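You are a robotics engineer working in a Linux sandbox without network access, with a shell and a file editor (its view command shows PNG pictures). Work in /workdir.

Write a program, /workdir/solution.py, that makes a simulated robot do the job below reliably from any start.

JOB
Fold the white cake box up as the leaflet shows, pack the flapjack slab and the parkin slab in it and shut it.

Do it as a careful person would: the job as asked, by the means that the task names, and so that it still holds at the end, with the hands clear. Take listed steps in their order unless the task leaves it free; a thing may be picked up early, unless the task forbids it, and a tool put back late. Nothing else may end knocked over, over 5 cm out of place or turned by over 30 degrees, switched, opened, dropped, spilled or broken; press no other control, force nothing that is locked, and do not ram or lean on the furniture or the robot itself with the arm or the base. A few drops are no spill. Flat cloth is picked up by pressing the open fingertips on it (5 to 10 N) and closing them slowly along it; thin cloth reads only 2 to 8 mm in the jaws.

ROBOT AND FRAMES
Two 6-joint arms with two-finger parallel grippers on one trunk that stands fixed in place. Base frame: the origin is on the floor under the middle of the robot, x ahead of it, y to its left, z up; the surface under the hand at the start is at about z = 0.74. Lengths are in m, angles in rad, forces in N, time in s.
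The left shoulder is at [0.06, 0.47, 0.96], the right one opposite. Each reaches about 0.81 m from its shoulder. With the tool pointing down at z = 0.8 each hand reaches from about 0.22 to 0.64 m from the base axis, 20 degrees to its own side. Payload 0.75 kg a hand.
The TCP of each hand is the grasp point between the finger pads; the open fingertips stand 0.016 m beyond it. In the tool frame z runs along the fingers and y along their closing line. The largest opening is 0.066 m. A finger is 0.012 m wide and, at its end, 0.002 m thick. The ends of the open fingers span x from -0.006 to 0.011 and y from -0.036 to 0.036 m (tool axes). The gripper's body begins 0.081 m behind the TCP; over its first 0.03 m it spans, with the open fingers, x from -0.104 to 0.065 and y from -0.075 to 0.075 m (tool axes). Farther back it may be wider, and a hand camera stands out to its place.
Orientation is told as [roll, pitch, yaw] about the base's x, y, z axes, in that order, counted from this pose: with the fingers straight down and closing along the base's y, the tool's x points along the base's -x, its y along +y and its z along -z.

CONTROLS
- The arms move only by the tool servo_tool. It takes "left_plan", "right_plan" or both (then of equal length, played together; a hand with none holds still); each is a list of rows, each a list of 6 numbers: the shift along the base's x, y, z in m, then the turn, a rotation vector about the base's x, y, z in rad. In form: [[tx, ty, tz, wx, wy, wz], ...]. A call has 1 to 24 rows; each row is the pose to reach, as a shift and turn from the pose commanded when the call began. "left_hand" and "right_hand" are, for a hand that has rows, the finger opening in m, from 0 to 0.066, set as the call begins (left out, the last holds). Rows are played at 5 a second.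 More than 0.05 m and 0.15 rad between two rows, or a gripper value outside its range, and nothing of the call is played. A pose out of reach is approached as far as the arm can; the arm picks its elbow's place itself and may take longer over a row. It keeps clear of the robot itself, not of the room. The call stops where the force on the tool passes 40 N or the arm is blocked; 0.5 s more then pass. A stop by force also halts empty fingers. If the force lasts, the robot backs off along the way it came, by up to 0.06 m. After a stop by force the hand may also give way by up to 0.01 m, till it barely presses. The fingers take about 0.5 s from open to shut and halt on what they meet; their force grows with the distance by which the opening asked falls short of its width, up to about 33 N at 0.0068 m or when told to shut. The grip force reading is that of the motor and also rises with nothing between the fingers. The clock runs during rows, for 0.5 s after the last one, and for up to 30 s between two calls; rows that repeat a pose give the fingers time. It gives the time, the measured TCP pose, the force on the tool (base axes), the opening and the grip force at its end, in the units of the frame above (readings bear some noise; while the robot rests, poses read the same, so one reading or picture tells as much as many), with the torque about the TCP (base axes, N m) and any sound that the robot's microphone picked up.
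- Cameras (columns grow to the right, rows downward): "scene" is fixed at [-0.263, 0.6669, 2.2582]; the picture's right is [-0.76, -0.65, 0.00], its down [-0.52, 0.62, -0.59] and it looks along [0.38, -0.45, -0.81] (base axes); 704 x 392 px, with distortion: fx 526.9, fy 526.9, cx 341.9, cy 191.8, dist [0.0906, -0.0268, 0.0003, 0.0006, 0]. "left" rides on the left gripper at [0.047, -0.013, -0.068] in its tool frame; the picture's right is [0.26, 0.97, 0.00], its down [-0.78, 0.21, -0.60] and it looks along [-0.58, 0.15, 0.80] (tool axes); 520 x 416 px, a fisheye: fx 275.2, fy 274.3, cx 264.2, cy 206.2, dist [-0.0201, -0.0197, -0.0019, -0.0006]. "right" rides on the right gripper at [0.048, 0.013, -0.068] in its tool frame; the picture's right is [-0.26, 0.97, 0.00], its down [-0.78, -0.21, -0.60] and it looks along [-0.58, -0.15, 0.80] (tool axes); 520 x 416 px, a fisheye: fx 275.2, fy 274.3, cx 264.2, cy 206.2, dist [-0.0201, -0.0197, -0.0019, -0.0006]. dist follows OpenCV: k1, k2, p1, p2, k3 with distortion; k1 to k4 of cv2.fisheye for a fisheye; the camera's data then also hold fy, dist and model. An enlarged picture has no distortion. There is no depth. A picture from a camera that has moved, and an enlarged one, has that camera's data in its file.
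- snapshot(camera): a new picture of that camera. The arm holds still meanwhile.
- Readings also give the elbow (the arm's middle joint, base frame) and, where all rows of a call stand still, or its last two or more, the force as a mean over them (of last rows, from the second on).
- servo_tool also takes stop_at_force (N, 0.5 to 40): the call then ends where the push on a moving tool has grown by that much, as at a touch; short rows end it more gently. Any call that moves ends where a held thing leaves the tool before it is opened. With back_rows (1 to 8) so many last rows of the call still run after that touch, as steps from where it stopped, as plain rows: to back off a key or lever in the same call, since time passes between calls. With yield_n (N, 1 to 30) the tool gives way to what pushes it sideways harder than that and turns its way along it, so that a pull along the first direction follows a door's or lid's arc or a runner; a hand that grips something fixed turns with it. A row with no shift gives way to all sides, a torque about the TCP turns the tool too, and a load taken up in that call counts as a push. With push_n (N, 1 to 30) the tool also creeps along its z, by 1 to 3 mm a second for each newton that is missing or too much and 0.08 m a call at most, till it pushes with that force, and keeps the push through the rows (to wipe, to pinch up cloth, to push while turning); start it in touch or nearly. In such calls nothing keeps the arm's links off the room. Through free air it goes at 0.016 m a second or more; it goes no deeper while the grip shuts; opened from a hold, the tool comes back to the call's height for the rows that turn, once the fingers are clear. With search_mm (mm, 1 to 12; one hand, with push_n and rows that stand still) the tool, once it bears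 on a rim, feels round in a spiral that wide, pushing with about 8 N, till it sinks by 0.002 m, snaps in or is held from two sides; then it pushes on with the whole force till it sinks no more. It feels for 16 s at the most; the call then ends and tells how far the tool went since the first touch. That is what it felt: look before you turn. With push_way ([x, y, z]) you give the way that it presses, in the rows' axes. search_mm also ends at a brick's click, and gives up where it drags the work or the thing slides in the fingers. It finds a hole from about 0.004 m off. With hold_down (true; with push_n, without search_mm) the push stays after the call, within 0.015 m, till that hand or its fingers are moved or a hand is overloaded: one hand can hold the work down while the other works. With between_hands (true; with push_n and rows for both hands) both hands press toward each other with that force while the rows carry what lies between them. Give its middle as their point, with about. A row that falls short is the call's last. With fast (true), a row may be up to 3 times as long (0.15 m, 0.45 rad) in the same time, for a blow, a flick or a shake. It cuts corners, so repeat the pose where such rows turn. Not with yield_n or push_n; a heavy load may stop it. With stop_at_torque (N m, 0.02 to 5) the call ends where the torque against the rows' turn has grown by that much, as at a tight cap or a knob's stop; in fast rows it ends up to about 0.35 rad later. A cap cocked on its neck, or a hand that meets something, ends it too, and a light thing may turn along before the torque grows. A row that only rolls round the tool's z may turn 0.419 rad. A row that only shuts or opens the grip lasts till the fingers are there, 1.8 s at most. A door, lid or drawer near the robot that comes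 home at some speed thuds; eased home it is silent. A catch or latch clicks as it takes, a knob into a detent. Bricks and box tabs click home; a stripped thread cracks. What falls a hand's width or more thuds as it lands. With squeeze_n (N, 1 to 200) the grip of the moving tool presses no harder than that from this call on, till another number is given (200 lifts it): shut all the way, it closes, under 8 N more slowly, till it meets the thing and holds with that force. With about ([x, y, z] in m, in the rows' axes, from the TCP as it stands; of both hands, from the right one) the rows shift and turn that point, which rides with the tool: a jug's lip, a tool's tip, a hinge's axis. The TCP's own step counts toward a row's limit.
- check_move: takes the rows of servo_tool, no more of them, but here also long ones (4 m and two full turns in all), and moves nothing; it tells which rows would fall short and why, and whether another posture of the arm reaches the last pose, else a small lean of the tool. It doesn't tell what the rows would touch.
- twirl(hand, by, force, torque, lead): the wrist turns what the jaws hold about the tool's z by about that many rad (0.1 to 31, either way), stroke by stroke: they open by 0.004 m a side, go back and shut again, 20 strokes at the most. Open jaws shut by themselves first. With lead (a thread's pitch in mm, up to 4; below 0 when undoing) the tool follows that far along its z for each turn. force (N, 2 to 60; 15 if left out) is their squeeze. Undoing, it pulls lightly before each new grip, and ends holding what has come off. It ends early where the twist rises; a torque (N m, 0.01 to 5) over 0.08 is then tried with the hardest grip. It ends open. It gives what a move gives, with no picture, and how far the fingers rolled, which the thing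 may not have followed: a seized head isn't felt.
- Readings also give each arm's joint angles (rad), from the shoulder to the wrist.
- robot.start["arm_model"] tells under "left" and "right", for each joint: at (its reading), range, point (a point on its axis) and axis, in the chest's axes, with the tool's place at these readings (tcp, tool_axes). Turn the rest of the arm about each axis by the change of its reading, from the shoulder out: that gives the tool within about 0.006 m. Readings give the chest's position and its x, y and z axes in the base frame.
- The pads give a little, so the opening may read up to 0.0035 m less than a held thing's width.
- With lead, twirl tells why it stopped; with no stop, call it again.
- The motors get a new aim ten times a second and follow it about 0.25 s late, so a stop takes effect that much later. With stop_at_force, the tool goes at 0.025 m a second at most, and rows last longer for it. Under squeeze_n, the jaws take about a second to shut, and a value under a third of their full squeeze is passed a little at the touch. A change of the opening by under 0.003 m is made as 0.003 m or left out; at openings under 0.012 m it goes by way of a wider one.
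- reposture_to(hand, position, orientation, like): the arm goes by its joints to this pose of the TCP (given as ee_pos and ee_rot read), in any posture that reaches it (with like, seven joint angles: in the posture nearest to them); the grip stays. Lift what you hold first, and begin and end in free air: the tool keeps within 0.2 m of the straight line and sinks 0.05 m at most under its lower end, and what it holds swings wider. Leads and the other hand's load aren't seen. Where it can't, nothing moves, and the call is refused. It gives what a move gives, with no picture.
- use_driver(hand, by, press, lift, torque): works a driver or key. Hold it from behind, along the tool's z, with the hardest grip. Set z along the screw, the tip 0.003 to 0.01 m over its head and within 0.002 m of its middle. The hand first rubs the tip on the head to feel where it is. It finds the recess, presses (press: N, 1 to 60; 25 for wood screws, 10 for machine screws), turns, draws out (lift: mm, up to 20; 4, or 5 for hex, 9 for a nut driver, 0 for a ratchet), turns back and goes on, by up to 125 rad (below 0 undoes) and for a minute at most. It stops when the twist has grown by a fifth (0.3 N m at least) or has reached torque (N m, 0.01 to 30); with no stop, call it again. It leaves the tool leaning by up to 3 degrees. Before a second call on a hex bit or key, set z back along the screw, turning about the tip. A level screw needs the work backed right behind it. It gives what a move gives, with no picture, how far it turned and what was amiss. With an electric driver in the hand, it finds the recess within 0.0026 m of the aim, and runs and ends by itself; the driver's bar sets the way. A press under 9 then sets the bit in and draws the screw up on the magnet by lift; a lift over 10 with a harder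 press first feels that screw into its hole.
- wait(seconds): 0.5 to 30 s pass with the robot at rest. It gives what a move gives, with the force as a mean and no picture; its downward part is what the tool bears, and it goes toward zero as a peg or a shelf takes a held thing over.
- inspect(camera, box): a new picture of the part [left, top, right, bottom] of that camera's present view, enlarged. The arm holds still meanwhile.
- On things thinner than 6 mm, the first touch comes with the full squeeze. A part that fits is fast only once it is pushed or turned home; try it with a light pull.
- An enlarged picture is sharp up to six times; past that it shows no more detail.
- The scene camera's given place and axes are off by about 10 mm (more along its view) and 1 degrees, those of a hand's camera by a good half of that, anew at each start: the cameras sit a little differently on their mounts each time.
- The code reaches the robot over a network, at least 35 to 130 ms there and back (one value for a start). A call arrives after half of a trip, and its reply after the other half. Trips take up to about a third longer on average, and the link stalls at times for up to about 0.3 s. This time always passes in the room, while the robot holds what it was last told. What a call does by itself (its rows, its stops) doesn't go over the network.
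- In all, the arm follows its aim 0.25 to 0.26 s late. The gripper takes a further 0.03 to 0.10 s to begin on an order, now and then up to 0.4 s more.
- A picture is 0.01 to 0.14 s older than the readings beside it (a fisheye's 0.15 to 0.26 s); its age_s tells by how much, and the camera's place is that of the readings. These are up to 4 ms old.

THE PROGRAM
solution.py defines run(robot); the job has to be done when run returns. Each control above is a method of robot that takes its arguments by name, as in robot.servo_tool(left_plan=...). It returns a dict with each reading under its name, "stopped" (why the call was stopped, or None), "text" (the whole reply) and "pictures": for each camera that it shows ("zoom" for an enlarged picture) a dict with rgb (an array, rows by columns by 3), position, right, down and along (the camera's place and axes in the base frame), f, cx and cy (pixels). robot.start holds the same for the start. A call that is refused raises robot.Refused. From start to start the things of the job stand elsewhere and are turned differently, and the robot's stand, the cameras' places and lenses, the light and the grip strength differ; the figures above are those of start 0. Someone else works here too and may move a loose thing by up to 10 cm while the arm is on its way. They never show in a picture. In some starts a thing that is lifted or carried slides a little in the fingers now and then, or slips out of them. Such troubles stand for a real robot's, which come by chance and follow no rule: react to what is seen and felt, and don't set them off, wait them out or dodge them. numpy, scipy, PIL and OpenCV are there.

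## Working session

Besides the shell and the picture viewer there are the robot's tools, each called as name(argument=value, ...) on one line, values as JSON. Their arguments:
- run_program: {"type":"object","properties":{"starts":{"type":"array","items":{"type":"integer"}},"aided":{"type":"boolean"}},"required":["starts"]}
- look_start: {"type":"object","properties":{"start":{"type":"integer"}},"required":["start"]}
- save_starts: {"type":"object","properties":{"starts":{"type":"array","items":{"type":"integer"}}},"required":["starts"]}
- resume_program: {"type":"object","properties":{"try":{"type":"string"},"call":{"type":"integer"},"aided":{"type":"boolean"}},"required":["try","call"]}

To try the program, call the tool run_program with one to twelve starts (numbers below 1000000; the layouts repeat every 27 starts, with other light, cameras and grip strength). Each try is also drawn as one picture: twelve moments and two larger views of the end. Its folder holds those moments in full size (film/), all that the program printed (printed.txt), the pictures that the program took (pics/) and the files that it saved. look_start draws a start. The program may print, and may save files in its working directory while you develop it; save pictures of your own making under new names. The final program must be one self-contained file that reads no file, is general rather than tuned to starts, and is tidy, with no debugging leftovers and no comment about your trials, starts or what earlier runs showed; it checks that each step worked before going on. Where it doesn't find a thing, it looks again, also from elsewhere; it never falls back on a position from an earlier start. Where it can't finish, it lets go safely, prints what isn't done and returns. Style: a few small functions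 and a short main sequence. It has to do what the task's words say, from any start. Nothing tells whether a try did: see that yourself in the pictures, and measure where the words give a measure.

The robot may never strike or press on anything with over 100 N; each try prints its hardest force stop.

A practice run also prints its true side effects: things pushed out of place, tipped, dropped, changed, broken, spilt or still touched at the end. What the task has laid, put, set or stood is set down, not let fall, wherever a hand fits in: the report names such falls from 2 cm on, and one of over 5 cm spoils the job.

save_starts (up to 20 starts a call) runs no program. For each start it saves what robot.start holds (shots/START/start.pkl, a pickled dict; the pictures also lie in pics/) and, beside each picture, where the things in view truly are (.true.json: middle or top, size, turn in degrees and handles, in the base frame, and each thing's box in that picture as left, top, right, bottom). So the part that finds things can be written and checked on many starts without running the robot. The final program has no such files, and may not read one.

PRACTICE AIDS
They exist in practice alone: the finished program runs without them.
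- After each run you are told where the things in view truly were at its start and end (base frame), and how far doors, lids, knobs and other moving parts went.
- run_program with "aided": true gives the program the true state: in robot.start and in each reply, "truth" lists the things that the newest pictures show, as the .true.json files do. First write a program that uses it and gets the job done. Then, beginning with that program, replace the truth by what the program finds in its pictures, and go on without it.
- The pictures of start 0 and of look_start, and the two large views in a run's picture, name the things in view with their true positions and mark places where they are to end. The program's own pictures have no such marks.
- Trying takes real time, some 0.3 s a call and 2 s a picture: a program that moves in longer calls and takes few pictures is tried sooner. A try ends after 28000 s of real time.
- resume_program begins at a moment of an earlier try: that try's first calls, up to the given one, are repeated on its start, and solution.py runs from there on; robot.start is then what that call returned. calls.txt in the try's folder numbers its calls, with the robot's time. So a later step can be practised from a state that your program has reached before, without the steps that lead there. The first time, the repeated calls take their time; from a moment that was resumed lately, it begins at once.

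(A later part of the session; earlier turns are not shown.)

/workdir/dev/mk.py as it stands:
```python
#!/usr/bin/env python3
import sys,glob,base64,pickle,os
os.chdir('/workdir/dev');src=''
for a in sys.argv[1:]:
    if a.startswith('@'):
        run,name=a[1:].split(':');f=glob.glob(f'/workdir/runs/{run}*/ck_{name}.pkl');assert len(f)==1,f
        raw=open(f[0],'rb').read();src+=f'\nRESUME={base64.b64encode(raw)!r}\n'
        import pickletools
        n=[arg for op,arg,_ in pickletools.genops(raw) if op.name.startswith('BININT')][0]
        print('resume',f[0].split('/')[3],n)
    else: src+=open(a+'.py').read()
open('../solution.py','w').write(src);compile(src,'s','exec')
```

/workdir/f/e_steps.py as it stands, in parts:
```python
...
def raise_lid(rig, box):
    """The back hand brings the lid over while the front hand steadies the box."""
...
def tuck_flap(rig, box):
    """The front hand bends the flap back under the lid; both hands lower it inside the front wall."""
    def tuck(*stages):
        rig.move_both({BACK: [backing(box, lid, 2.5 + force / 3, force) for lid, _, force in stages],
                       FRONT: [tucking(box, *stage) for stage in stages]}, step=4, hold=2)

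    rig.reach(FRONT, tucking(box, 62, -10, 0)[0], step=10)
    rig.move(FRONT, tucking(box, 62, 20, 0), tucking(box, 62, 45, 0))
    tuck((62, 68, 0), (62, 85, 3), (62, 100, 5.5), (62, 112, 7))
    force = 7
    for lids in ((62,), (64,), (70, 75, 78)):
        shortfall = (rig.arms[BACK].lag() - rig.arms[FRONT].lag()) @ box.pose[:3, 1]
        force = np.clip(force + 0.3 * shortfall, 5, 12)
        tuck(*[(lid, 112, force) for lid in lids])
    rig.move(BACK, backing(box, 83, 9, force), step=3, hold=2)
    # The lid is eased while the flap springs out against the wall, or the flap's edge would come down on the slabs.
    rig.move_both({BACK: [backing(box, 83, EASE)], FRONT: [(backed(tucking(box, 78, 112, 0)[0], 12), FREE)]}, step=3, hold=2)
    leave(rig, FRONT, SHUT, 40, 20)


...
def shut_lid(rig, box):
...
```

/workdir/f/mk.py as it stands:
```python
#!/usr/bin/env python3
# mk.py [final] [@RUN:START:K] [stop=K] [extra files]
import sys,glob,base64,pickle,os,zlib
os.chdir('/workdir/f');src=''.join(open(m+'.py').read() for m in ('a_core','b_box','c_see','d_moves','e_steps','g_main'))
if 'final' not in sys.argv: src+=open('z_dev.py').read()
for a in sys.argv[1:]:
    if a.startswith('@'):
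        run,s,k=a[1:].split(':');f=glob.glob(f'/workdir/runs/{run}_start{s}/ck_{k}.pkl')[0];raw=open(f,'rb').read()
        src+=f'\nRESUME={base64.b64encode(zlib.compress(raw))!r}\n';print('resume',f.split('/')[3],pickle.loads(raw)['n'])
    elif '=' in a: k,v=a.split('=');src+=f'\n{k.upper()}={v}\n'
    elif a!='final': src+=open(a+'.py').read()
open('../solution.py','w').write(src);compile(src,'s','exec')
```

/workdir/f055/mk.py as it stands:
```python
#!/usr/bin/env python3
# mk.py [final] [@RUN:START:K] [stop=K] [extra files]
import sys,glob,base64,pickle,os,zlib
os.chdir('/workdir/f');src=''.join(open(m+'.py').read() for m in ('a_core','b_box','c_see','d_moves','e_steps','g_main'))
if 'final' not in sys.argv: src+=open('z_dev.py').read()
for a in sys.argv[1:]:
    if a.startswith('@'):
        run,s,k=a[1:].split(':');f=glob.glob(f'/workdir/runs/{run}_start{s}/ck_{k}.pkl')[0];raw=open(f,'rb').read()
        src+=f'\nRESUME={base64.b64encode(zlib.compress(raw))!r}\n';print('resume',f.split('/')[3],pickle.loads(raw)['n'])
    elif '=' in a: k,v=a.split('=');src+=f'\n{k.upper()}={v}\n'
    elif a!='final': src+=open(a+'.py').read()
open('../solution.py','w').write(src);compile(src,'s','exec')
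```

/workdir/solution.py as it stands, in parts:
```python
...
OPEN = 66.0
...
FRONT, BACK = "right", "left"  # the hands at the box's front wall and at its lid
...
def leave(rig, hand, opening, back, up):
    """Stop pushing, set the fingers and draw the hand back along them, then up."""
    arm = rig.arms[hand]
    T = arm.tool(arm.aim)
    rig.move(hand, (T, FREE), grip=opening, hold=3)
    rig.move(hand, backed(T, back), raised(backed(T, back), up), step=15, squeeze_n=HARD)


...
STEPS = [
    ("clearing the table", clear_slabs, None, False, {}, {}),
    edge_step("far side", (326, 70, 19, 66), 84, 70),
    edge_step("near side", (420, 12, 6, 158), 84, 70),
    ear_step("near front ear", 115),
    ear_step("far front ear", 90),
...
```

```bash
cd /workdir/f; cat g_main.py; cat z_dev.py; cat d_moves.py
```

```text
# ---------------------------------------------------------------- the job

def poses_of(box):
    """The ways in which the box may be lying."""
    return [box, rocked(box, box.angles["base"] < 15)] if 15 < box.angles["base"] + box.angles["back wall"] < 70 else [box]


def bring(rig, box, spot, on_lid):
    """Move the box to a spot, unless it lies there or its lid hangs over the wall that it is carried by."""
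    for _ in range(ATTEMPTS):
        if box.lid_angle() > 105 or (np.abs(box.spot - spot) < (12, 22, 5)).all() and (box.angles["base"] > 15) == on_lid:
            return box
        box = carry_box(rig, box, spot, on_lid) if box.angles["front wall"] > 45 else slide(rig, box, spot)
        box = look(rig, poses_of(box))
    raise Failed("the box does not go where it is needed")


def carry_out(rig, box, action, spot, on_lid, folds, least):
    """Do a step until it has worked. folds are the angles that it should leave, least the bends that must be seen."""
    for _ in range(ATTEMPTS):
        trouble = None
        try:
            if spot:
                box = bring(rig, box, site(rig, *spot), on_lid)
            box = action(rig, box)
        except Failed as error:
            trouble = error
            let_go(rig)
        done, sprung = box.folded(folds), box.folded({name: 0.6 * folds[name] for name in least})
        guesses = poses_of(box) + [done] * bool(folds) if trouble else poses_of(done) + [box] * bool(folds)
        box = look(rig, guesses + [sprung] * (len(least) > 1), least)
        short = [name for name in least if box.bend(name, least) < least[name]]
        if not short and (least or not trouble):
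            return box
    raise trouble or Failed(f"the {short[0]} does not stay folded")


def edge_step(name, spot, angle, least):
    return f"folding the {name}", lambda rig, box: fold_edge(rig, box, name), spot, "side" not in name, {name: angle}, {name: least}


def ear_step(name, heading):
    return f"folding the {name}", lambda rig, box: fold_front_ear(rig, box, name, heading), None, False, {name: 80}, {name: 50}


ROLLED = dict.fromkeys(["front wall", "wall top", "inner wall", "far side", "near side", "far front ear", "near front ear"], 89.5)
PACKING = (343, -12, 0, 85)
STEPS = [
    ("clearing the table", clear_slabs, None, False, {}, {}),
    edge_step("far side", (326, 70, 19, 66), 84, 70),
    edge_step("near side", (420, 12, 6, 158), 84, 70),
    ear_step("near front ear", 115),
    ear_step("far front ear", 90),
    ("folding the front wall", fold_front_wall, None, False, ROLLED, {"front wall": 83, "wall top": 158, "inner wall": 245}),
    ("folding the back ears", fold_back_ears, None, False, {"far back ear": 92, "near back ear": 92}, {"far back ear": 50, "near back ear": 50}),
    ("folding the back wall", fold_back_wall, TIPPING, False, {"base": 37}, {"base": 25}),
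    edge_step("far wing", TIPPING, 89, 80),
    edge_step("near wing", (433, -180, 3, 158), 89, 80),
    edge_step("flap", (371, -150, 0, 85), 65, 40),
    ("locking the front wall's tabs", lambda rig, box: seat_tabs(rig, box, box), PACKING, False, {}, {}),
    ("packing the slabs", pack_slabs, PACKING, False, {}, {}),
    ("shutting the lid", shut_lid, PACKING, False, {"back wall": 89, "lid": 91}, {"back wall": 80, "lid": 175}),
]


def run(robot):
    rig, left_to_do = Rig(robot), ["finding the box"] + [step[0] for step in STEPS]
    try:
        box = survey(rig)
        for _, *step in STEPS:
            left_to_do.pop(0)
            box = carry_out(rig, box, *step)
        print("The box is folded, packed and shut.")
    except (Failed, robot.Refused) as trouble:
        print(f"Not done: {', '.join(left_to_do)} ({trouble}).")
        try:
            let_go(rig)
        except (Failed, robot.Refused):
            print("The hands could not be parked.")


import pickle,base64,traceback,sys,time
np.set_printoptions(precision=1,suppress=True,linewidth=220)
LOC={'':(0,0),'left lid wing':(-95.3,199.4),'right lid wing':(95.3,199.4),'lid':(0,196.3),'left back ear':(-105.4,100.3),'right back ear':(105.4,100.3),'back wall':(0,100.8),'lid flap':(0,287.2),'right front ear':(105.5,-102.3),'left front ear':(-105.5,-102.3),'front wall':(0,-100.8),'left side':(-105.7,0),'right side':(105.7,0),'wall top':(0,-128.1),'inner wall':(0,-155.1)}
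NAMES={'far side':'right side','near side':'left side','far front ear':'right front ear','near front ear':'left front ear','far back ear':'right back ear','near back ear':'left back ear','far wing':'right lid wing','near wing':'left lid wing','flap':'lid flap','base':''}
SHORT={n:''.join(w[0] for w in n.split()).upper() if ' ' in n else n for n in PANELS};SHORT.update({'front wall':'front','back wall':'back','wall top':'top','inner wall':'inner'})
class D: t0=time.time();n=0;t=0;log=open('log.txt','w');seen={};true=None;gauge=np.eye(4);mirrored=False;calls=[];rig=None
def say(*a): print(D.n,*a,file=D.log);D.log.flush()
class Spy:
    def __init__(s,robot): s.robot=robot;s.start=robot.start;s.Refused=robot.Refused
    def __getattr__(s,name):
        def f(**k):
            D.n+=1
            if time.time()-D.t0>60*globals().get('CAP',150): raise TimeoutError('cap')
            try: r=getattr(s.robot,name)(**k)
            except s.Refused as e: say('  REFUSED',name,str(e)[:70]);raise
            D.t=r.get('time',D.t);who=[f.name for f in traceback.extract_stack()[-9:-1] if f.name not in ('call','play','move','move_both','f','<lambda>','run','play_','_','<genexpr>','carry_out','wrapped_')]
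            D.calls.append((D.n,name,who,{a:b for a,b in k.items() if 'plan' not in a},{a:b for a,b in r.items() if a not in('pictures','text')}))
            if name in('snapshot','inspect'):
                for t in r.get('truth',[]): D.seen[t['name']]=(D.n,t)
            elif name=='servo_tool':
                extra=[l[:160] for l in r['text'].split('\n') if not l.startswith(('time','left_','right_','chest','left joints','right joints','stops so far'))]
                if extra: say('  NOTE',who[-2:],extra)
            return r
        return f
def true_box(since):
    """true state in the program's world"""
    T={k[15:]:t for k,(n,t) in D.seen.items() if n>since and k.startswith('white')}
    def key(n):
        k=NAMES.get(n,n)
        return k.replace('right','X').replace('left','right').replace('X','left') if D.mirrored else k
    old=D.true.angles if D.true else dict.fromkeys(PANELS,0.)
    now={n:T[key(n)]['now'] for n in PANELS if n!='base' and 'now' in T.get(key(n),{})}
    ang={**old,'back wall':old['back wall']+old['base'],'base':0,**now}
    N=[n for n in PANELS if 'centre' in T.get(key(n),{})]
    if len(N)<3: return None,[]
    free=[n for n in PANELS if n!='base' and n not in now and any(n in (PANELS[m][0],PANELS[m][0] and PANELS[PANELS[m][0]][0]) for m in N)]
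    B=np.array([T[key(n)]['centre'] for n in N])*1000*(1,-1 if D.mirrored else 1,1)
    def fit(x):
        b0=Box((0,0,0),{**ang,**dict(zip(free,x))});A=np.array([put(b0.place(n),(*LOC[NAMES.get(n,n)],1.5)) for n in N])-(0,0,TABLE)
        R=Rotation.align_vectors(B-B.mean(0),A-A.mean(0))[0].as_matrix();P=pose(R,B.mean(0)-R@A.mean(0));return P,(put(P,A)-B).ravel()
    x=np.array([ang[n] for n in free],float)
    if free: x=min((least_squares(lambda y:np.r_[fit(y)[1],(y-x)*.01],x0,diff_step=1e-3) for x0 in (x+.1,x*0+85)),key=lambda r:r.cost).x
    ang.update(zip(free,x));P=fit(x)[0];R=P[:3,:3]
    tilt=-np.degrees(np.arcsin(R[2,1]));tilt*=abs(tilt)>3;yaw=spot_of(P)[2];c=put(P,(0,76.5,1.5))
    ang.update({'base':tilt,'back wall':ang['back wall']-tilt})
    D.true=Box((*(c[:2]-76.5*rz(np.radians(yaw))[:2,1]),yaw),ang);return D.true,list(now)+free+['base']
def hook(name):
    def deco(f):
        g=globals()[name];globals()[name]=lambda *a,**k:f(g,*a,**k)
    return deco
@hook('survey')
def _(f,rig):
    b=f(rig);D.mirrored=rig.arms['left'].name!='left';t,_=true_box(0)
    if t: D.gauge=b.pose@inv(t.pose)
    say('survey',b.spot,'M'*D.mirrored,t and b.spot-t.spot,'edge',rig.edge);return b
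@hook('track')
def _(f,*a): r=f(*a);D.found[id(r[0])]=r[1];return r
D.found={}
@hook('look')
def _(f,rig,g,panels=()):
    n=D.n;old=D.true.angles if D.true else {};b=f(rig,g,panels);t,seen=true_box(n)
    show=[k for k in PANELS if k in panels or t and abs(t.angles[k]-old.get(k,0))>2.5]
    say(' look',b.spot.round(),'%.2f'%D.found.get(id(b),0),*(['err',b.spot-spot_of(D.gauge@t.pose)] if t else []),*[f"{SHORT[k]}={b.angles[k]:.0f}"+(f"/{t.angles[k]:.0f}" if k in seen else '') for k in show]);return b
@hook('glance')
def _(f,rig,h,g):
    n=D.n;b=f(rig,h,g);keep=D.true;t,seen=true_box(n);D.true=keep
    say(' glance',*(['err',b.spot-spot_of(D.gauge@t.pose),'goal err',g.spot-spot_of(D.gauge@t.pose)] if t else [b.spot-g.spot]));return b
@hook('let_go')
def _(f,rig):
    e=sys.exc_info();say(' FAILED',repr(e[1])[:150],[x.name for x in traceback.extract_tb(e[2]) if x.name not in('_','<lambda>')][1:]);f(rig)
@hook('sight_slabs')
def _(f,rig,names): r=f(rig,names);say(' slabs',*[v.round() for v in r.values()]);return r
def note(rig,h,tag,box=None,part=TIP):
    a=rig.arms[h];R=box.pose[:3,:3].T if box else np.eye(3)
    say('   ',tag,h[0],*([put(inv(box.pose)@a.tool(),part)] if box else []),'lag',R@a.lag(part),'F',R@a.force,'w %.1f'%a.opening)
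def angles(rig,h,*names):
    n=D.n;rig.picture(h);keep=D.true;t,seen=true_box(n);D.true=keep
    return t and ' '.join(f'{SHORT[k]}={t.angles[k]:.1f}' for k in names if k in seen)+f' {spot_of(D.gauge@t.pose)}'
DETAIL=globals().get('DETAIL',('right_front_wall','fold_back_wall','shut_lid','raise_lid','tuck_flap','press_lid','draw_in'))
D.detail=open('detail.txt','w');_play=Rig.play
def play_(rig,tracks,*a,**k):
    _play(rig,tracks,*a,**k);st=traceback.extract_stack();who=[f.name for f in st]
    hit=[f for f in st if f.name in DETAIL]
    if hit and not {'come','park','settle','go_on'}&set(who):
        h=list(tracks)[-1];n=D.n;rig.picture(h);keep=D.true;t,seen=true_box(n);D.true=keep
        P=inv(D.gauge@t.pose) if t else np.eye(4)
        print(n,hit[-1].name,hit[-1].lineno,*[f"{g[0]}{put(P@rig.arms[g].tool(),TIP).round()} F{(P[:3,:3]@rig.arms[g].force).round()} w{rig.arms[g].opening:.0f}" for g in tracks],*([spot_of(D.gauge@t.pose).round()]+[f'{SHORT[k]}={t.angles[k]:.0f}' for k in seen if abs(t.angles[k]-D.last.get(k,0))>2] if t else []),file=D.detail);D.detail.flush()
        if t: D.last.update({k:t.angles[k] for k in seen if abs(t.angles[k]-D.last.get(k,0))>2})
        D.count[hit[-1].name]=D.count.get(hit[-1].name,0)+1
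        if (hit[-1].name,D.count[hit[-1].name]) in D.inject: raise Failed('injected')
D.count={};D.inject=[]
Rig.play=play_;D.last={}
def checkpoint(rig,box,k):
    d=dict(k=k,n=D.n,rig=(rig.edge,rig.clicks),box=(box.spot,box.angles),arms={h:{**a.__dict__,'clear':np.packbits(a.clear>0)} for h,a in rig.arms.items()},D=(D.gauge,D.mirrored,D.true and (D.true.spot,D.true.angles)))
    pickle.dump(d,open(f'ck_{k}.pkl','wb'));pickle.dump(D.calls,open('calls.pkl','wb'))
def run(robot):
    import zlib
    rig=D.rig=Rig(Spy(robot));first=0;t0=time.time();D.inject=globals().get('INJECT',{}).get(round(robot.start['right_ee_pos'][0]*1e4),[])
    try:
        if 'RESUME' in globals():
            d=pickle.loads(zlib.decompress(base64.b64decode(RESUME)));first,D.n,box=d['k'],d['n'],Box(*d['box']);D.gauge,D.mirrored,t=d['D'];rig.edge,rig.clicks=d.get('rig',(0,2*(first>5)));D.true=t and Box(*t)
            for h,a in d['arms'].items(): rig.arms[h].__dict__.update(a);rig.arms[h].clear=np.float32(np.unpackbits(a['clear']).reshape(416,520))
            if globals().get('RELOOK'): box=look(rig,[box])
        else: box=survey(rig)
        for k,(what,*step) in list(enumerate(STEPS))[first:globals().get('STOP')]:
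            checkpoint(rig,box,k);say(f'== {k} {what} t={D.t:.0f} min={(time.time()-t0)/60:.0f}');box=carry_out(rig,box,*step)
        checkpoint(rig,box,k+1);say('DONE','t=%.0f real=%.0f'%(D.t,time.time()-t0))
    except Exception as e:
        say('GAVE UP',repr(e),'' if isinstance(e,Failed) else traceback.format_exc()[-600:])
    pickle.dump(D.calls,open('calls.pkl','wb'))


# ---------------------------------------------------------------- moves of a hand

FRONT, BACK = "right", "left"  # the hands at the box's front wall and at its lid
SHUT, HARD = 0.0, 200
TRIES, ATTEMPTS = 3, 4


def down(force):
    return vec(0, 0, -force)


def outpost(hand, x, y, z, heading, tilt, roll):
    """A tool pose given for the left hand, or its mirror image for the right one."""
    s = SIGN[hand]
    return pose(lean(s * heading, tilt, s * roll), (x, -s * y, z))


def touching(point, R, way=(0, 0, -1)):
    """Tool pose that has at point the corner of the shut fingertips that is foremost along way."""
    return tool_at(point, R, max((vec(x, y, 15) for x in (-1.5, 8.3) for y in (-1.8, 1.8)), key=lambda corner: R @ corner @ way))


def site(rig, x, y, yaw, room):
    """A spot for the box that has this much room to the table's edge."""
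    return vec(max(x, rig.edge + room), y, yaw)


def wrist_for(arm, poses):
    """Joint angles at the first pose, in the wrist's posture that keeps clear of the joints' ends along all of them."""
    def room(q):
        least = min(joint_room(q), 0.3)
        for A, B in zip(poses, poses[1:]):
            for t in (0.25, 0.5, 0.75, 1):
                q = arm.joints(blend(A, B, t), q)
                least = min(least, joint_room(q))
        return least

    q = arm.joints(poses[0])
    if q is None or max(room(q), room(flipped(q))) < 0:
        raise Failed(f"the {arm.name} arm cannot reach its work")
    return max(q, flipped(q), key=room)


def aloft(arm, q):
    """The joint angles q with the arm raised at the shoulder till the hand is above everything on the table."""
    raise_by = np.clip((1000 - arm.tool(q)[2, 3]) / 450, 0, 0.5)
    return q - (0, raise_by, 0, 0, 0, 0)


PARK = (340, 340, 1040, 90, 30, 0)


def park(rig, hand):
    """Stand a free hand, open, at its own end of the table, its camera toward the work."""
    arm = rig.arms[hand]
    q = arm.reachable(outpost(hand, *PARK), REST)
    if np.abs(arm.aim - q).max() > 0.01:
        rig.swing(hand, aloft(arm, arm.aim), OPEN)
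        rig.posture(hand, q)


def hover(rig, hand, poses, grip=None):
    """Bring a free hand down from on high to the first of these poses."""
    arm = rig.arms[hand]
    q = wrist_for(arm, poses)
    rig.posture(hand, aloft(arm, q))
    rig.swing(hand, q, grip)


def confirm(rig, hand, box):
    """Check that the box is still where it was seen; a place that was doubted and then seen again is trusted."""
    seen, found = refine(box, [rig.picture(hand)])
    if (found < 0.35 or np.abs(seen.spot - box.spot).max() > 25) and np.abs(box.spot - rig.doubted).max() > 5:
        rig.doubted = box.spot
        raise Failed("the box has been moved")


def glance(rig, hand, box):
    """The box that the other hand holds, put right by a picture from this parked one."""
    seen, found = refine(box, [rig.picture(hand)])
    if found < 0.35:
        raise Failed("the box has slipped from the fingers")
    return seen


def come(rig, hand, path, opening, back=35, up=90, watch=None, within=1.2):
    """Bring a free hand to the start of a path: to above it, then down, then along its fingers.
    On the way it checks that the box watch has not been moved."""
    poses = [stop[0] if isinstance(stop, tuple) else stop for stop in path]
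    behind = backed(poses[0], back)
    hover(rig, hand, [raised(behind, up), behind] + poses, OPEN if watch else opening)
    if watch:
        confirm(rig, hand, watch)
    rig.reach(hand, behind, step=18, grip=opening, within=3 if back else within)
    if back:
        rig.reach(hand, poses[0], step=8, within=within)


def shut(rig, hand, squeeze=HARD):
    """Close the fingers where the hand stands; gives the opening that is left."""
    arm = rig.arms[hand]
    rig.move(hand, arm.tool(arm.aim), grip=SHUT, hold=4, squeeze_n=squeeze)
    return arm.opening


def pinch(rig, hand, squeeze=HARD):
    if not 0.7 < shut(rig, hand, squeeze) < 22:
        raise Failed("the fingers have missed the wall of the box")


def leave(rig, hand, opening, back, up):
    """Stop pushing, set the fingers and draw the hand back along them, then up."""
    arm = rig.arms[hand]
    T = arm.tool(arm.aim)
    rig.move(hand, (T, FREE), grip=opening, hold=3)
    rig.move(hand, backed(T, back), raised(backed(T, back), up), step=15, squeeze_n=HARD)


def let_go(rig):
    """Get both hands clear of whatever they were doing."""
    for hand in (BACK, FRONT):
        arm = rig.arms[hand]
        arm.aim = arm.q
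        if arm.tool()[2, 3] < 980:
            try:
                leave(rig, hand, min(arm.opening + 12, OPEN), 40, 0)
            except Failed:
                arm.aim = arm.q
        park(rig, hand)


def press(rig, hand, box, x, y, R, force):
    """Hold the flat card down with the shut fingertips; gives the hand's pose."""
    T = box.pose @ touching((x, y, CARD), R)
    come(rig, hand, [raised(T, 8)], SHUT, back=0, up=70, watch=box, within=3)
    rig.move(hand, T, (T, down(force)), step=4)
    return T


# ---------------------------------------------------------------- looking

LOOKS = [PARK, (365, 70, 910, 58, 15, 0), (415, 70, 890, 90, 15, -60), (365, 45, 860, 20, 20, -100), (390, 95, 860, 100, 25, 70),
         (375, 95, 850, 90, 40, 180), (345, 50, 860, 20, 20, 55), (390, 110, 900, -90, 12, 180)]
ELSEWHERE = [(340, 140, 1040, 70, 10, 0), (300, 250, 1040, 30, 10, 0)]


def tour(rig, hand, stations):
    """Pictures from these stations, beginning and ending parked."""
    arm, views = rig.arms[hand], []
    for station in stations:
        rig.swing(hand, arm.reachable(outpost(hand, *station), arm.aim), OPEN)
        arm.learn_sag()
        views.append(rig.picture(hand))
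    rig.swing(hand, arm.reachable(outpost(hand, *PARK), arm.aim))
    return views


def survey(rig):
    """Find the flat blank, calibrate the cameras and arms on it, and have its lid to the left."""
    arms = list(rig.arms.values())
    for _ in range(TRIES):
        for hand in HANDS:
            park(rig, hand)
        views = {hand: tour(rig, hand, LOOKS) for hand in HANDS}
        mounted = min(find_mount(rig.arms[hand], views[hand]) for hand in HANDS)
        views = views["left"] + views["right"]
        box, errors, found = calibrate(arms, views, search(Box((380, 0, 0)), views, range(-90, 270, 10), 250, play=25))
        if mounted > 0.6 and np.mean(found) > 0.65 and sorted(found)[1] > 0.4:
            for arm, error in zip(arms, errors):
                arm.error = error
            rig.edge = table_edge(views)
            x, y, yaw = box.spot
            if yaw > 90:
                rig.reflect()
            return Box((x, -y, 180 - yaw)) if yaw > 90 else box
    raise Failed("the flat box cannot be made out")


def look(rig, guesses, panels=()):
    """Park the hands and find the box and the angles of these panels, starting from each guess, the likeliest first."""
    for hand in HANDS:
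        park(rig, hand)
    views = [rig.picture(hand) for hand in HANDS]
    for _ in range(2):
        for view in views:
            view.confine(max(180, rig.edge), max(500, guesses[0].spot[0] + 70))
        box = likeliest(guesses, views, panels)
        if box:
            return box
        views = tour(rig, "left", ELSEWHERE) + tour(rig, "right", ELSEWHERE)
    raise Failed("the box cannot be made out")
```

```bash
cd /workdir/f; sed -i 's/backing(box, 83, EASE)/backing(box, 83, 4.5)/' e_steps.py; grep -n "EASE" *.py
cat > t_press.py <<'E'

_first=[1]
def shut_lid2(rig, box):
    if _first:
        _first.pop()
        raise_lid(rig, box); tuck_flap(rig, box); leave(rig, BACK, OPEN, 40, 30); return box
    return shut_lid(rig, box)
STEPS[-1]=(STEPS[-1][0],shut_lid2,*STEPS[-1][2:])
E
./mk.py final; cp ../solution.py ../final_060_candidate.py; ./mk.py @900:41:13 relook=1 t_press; ls ../runs | tail -8
```

```text
resume 900_start41 582
059_start56
060_start41
060_start54
061_start54
062_start41
063_start41
064_start41
900_start41
```

resume_program(try="059_start41", call=582, aided=true)

```text
start 41: the program ran to its end; ended at 1239 s after 62 calls; force stops 0; side effects: none; picture: runs/065_start41/film.png
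truly, at the start (base frame, m): white cake box middle [0.431, 0.036, 0.741], turned 108.0 degrees; flapjack slab middle [0.528, -0.381, 0.75], turned 112.0 degrees; white cake box inside top [0.429, 0.035, 0.743], turned 108.0 degrees; parkin slab middle [0.44, 0.287, 0.75], turned -109.0 degrees; white cake box left back ear middle [0.369, -0.096, 0.741], turned to 0.0 degrees (shut 90.0, open 0.0); white cake box left lid wing middle [0.272, -0.118, 0.741], turned to 0.0 degrees (shut 90.0, open 0.0); white cake box left side middle [0.465, -0.064, 0.741], turned to -0.0 degrees (shut 90.0, open 0.0); white cake box right back ear middle [0.303, 0.104, 0.741], turned to 0.0 degrees (shut 90.0, open 0.0); white cake box right side middle [0.398, 0.136, 0.741], turned to 0.0 degrees (shut 90.0, open 0.0); white cake box back wall middle [0.335, 0.004, 0.741], turned to -0.0 degrees (shut 90.0, open 0.0); white cake box lid middle [0.245, -0.026, 0.741], turned to 0.0 degrees (shut 90.0, open 0.0); white cake box right lid wing middle [0.212, 0.063, 0.741], turned to 0.0 degrees (shut 90.0, open 0.0); white cake box right front ear middle [0.495, 0.168, 0.741], turned to -0.0 degrees (shut 90.0, open 0.0); white cake box left front ear middle [0.562, -0.032, 0.741], turned to -0.0 degrees (shut 90.0, open 0.0); white cake box lid flap middle [0.159, -0.055, 0.741], turned to 0.0 degrees (shut 90.0, open 0.0); white cake box front wall middle [0.527, 0.068, 0.741], turned to -0.0 degrees (shut 90.0, open 0.0)
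truly, at the end (base frame, m): white cake box wall top middle [0.347, 0.089, 0.79], turned to 89.9 degrees (shut 90.0, open 0.0); white cake box front wall middle [0.347, 0.093, 0.766], turned to 89.4 degrees (shut 90.0, open 0.0); white cake box inner wall middle [0.347, 0.086, 0.766], turned to 89.3 degrees (shut 90.0, open 0.0); white cake box lid flap middle [0.347, 0.081, 0.768], turned to 86.5 degrees (shut 90.0, open 0.0); white cake box back wall middle [0.347, -0.062, 0.766], turned to 87.6 degrees (shut 90.0, open 0.0); white cake box lid middle [0.347, 0.009, 0.788], turned to 93.2 degrees (shut 90.0, open 0.0); white cake box right lid wing middle [0.272, 0.012, 0.77], turned to 94.7 degrees (shut 90.0, open 0.0); white cake box right side middle [0.265, 0.016, 0.766], turned to 89.6 degrees (shut 90.0, open 0.0); white cake box left side middle [0.429, 0.016, 0.766], turned to 89.6 degrees (shut 90.0, open 0.0)
truly, parts that move: white cake box left back ear turns from 90 (shut) to 0 (open) degrees: 0 at the start, 0 to 94.1 on the way, 91.3 at the end; white cake box left lid wing turns from 90 (shut) to 0 (open) degrees: 0 at the start, 0 to 100.4 on the way, 100 at the end; white cake box left side turns from 90 (shut) to 0 (open) degrees: -0 at the start, -0 to 89.6 on the way, 89.6 at the end; white cake box right back ear turns from 90 (shut) to 0 (open) degrees: 0 at the start, 0 to 93.9 on the way, 91.3 at the end; white cake box right side turns from 90 (shut) to 0 (open) degrees: 0 at the start, 0 to 89.6 on the way, 89.6 at the end; white cake box back wall turns from 90 (shut) to 0 (open) degrees: -0 at the start, -0 to 90.7 on the way, 87.6 at the end; white cake box lid turns from 90 (shut) to 0 (open) degrees: 0 at the start, -0.2 to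 93.4 on the way, 93.2 at the end; white cake box right lid wing turns from 90 (shut) to 0 (open) degrees: 0 at the start, 0 to 94.8 on the way, 94.7 at the end
```

```bash
cd /workdir/f; cat ../runs/065_start41/log.txt; tail -12 ../runs/065_start41/detail.txt
```

```text
584  look [347. -13.   0.] 0.86 err [-1.5 -0.5  0.4] FBE=92/94 flap=76/72 NBE=92/92
584 == 13 shutting the lid t=0 min=0
631  look [348. -17.   0.] 0.95 err [-0.1 -2.2  0.2] FBE=92/91 back=87/87 lid=88/87 flap=76/91
644  look [348. -15.  -0.] 0.96 err [-0.5  0.2 -0.3] back=83/88 lid=96/93 flap=76/86
644 DONE t=1239 real=146
603 tuck_flap 1412 r[ -8. -69. 134.] F[-3. -2. -0.] w0 [348. -13.   0.]
606 tuck_flap 1413 r[ -6. -70. 114.] F[1. 1. 3.] w0 [348. -13.   0.] lid=60
608 tuck_flap 1414 l[-1. 53. 58.] F[-3.  9.  4.] w60 r[ -4. -52.  92.] F[-2. -7.  2.] w0 [348. -14.   0.] lid=62 flap=124
610 tuck_flap 1419 l[-1. 54. 58.] F[-3.  9.  2.] w60 r[ -4. -51.  92.] F[-2. -6.  3.] w0 [348. -14.   0.]
612 tuck_flap 1419 l[-1. 53. 58.] F[-3.  6.  4.] w60 r[ -5. -52.  88.] F[ 2. -1.  2.] w0 [348. -14.   0.]
614 tuck_flap 1419 l[-1. 51. 51.] F[-3.  7.  4.] w60 r[ -2. -57.  56.] F[ 1. -2.  1.] w0 [348. -15.   0.] lid=76 flap=121
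616 tuck_flap 1420 l[-1. 50. 47.] F[-4.  8. 11.] w60 [348. -15.   0.] lid=80 flap=129
618 tuck_flap 1422 l[-1. 52. 44.] F[-0.  3.  3.] w60 r[ -6. -67.  60.] F[ 3.  2. -4.] w0 [348. -15.   0.] back=88 lid=87 flap=92
620 tuck_flap 1423 r[ -6. -68.  60.] F[ 2.  4. -3.] w0 [348. -15.   0.]
622 tuck_flap 1423 r[  -5. -100.  103.] F[ 4.  2. -4.] w0 [348. -15.   0.]
636 press_lid 1430 r[ -0. -49.  45.] F[ 1. -1.  8.] w0 [348. -15.   0.] FBE=92 lid=93 flap=87
639 press_lid 1432 r[ -0. -49.  96.] F[ 0. -2. -4.] w0 [348. -15.   0.]
```

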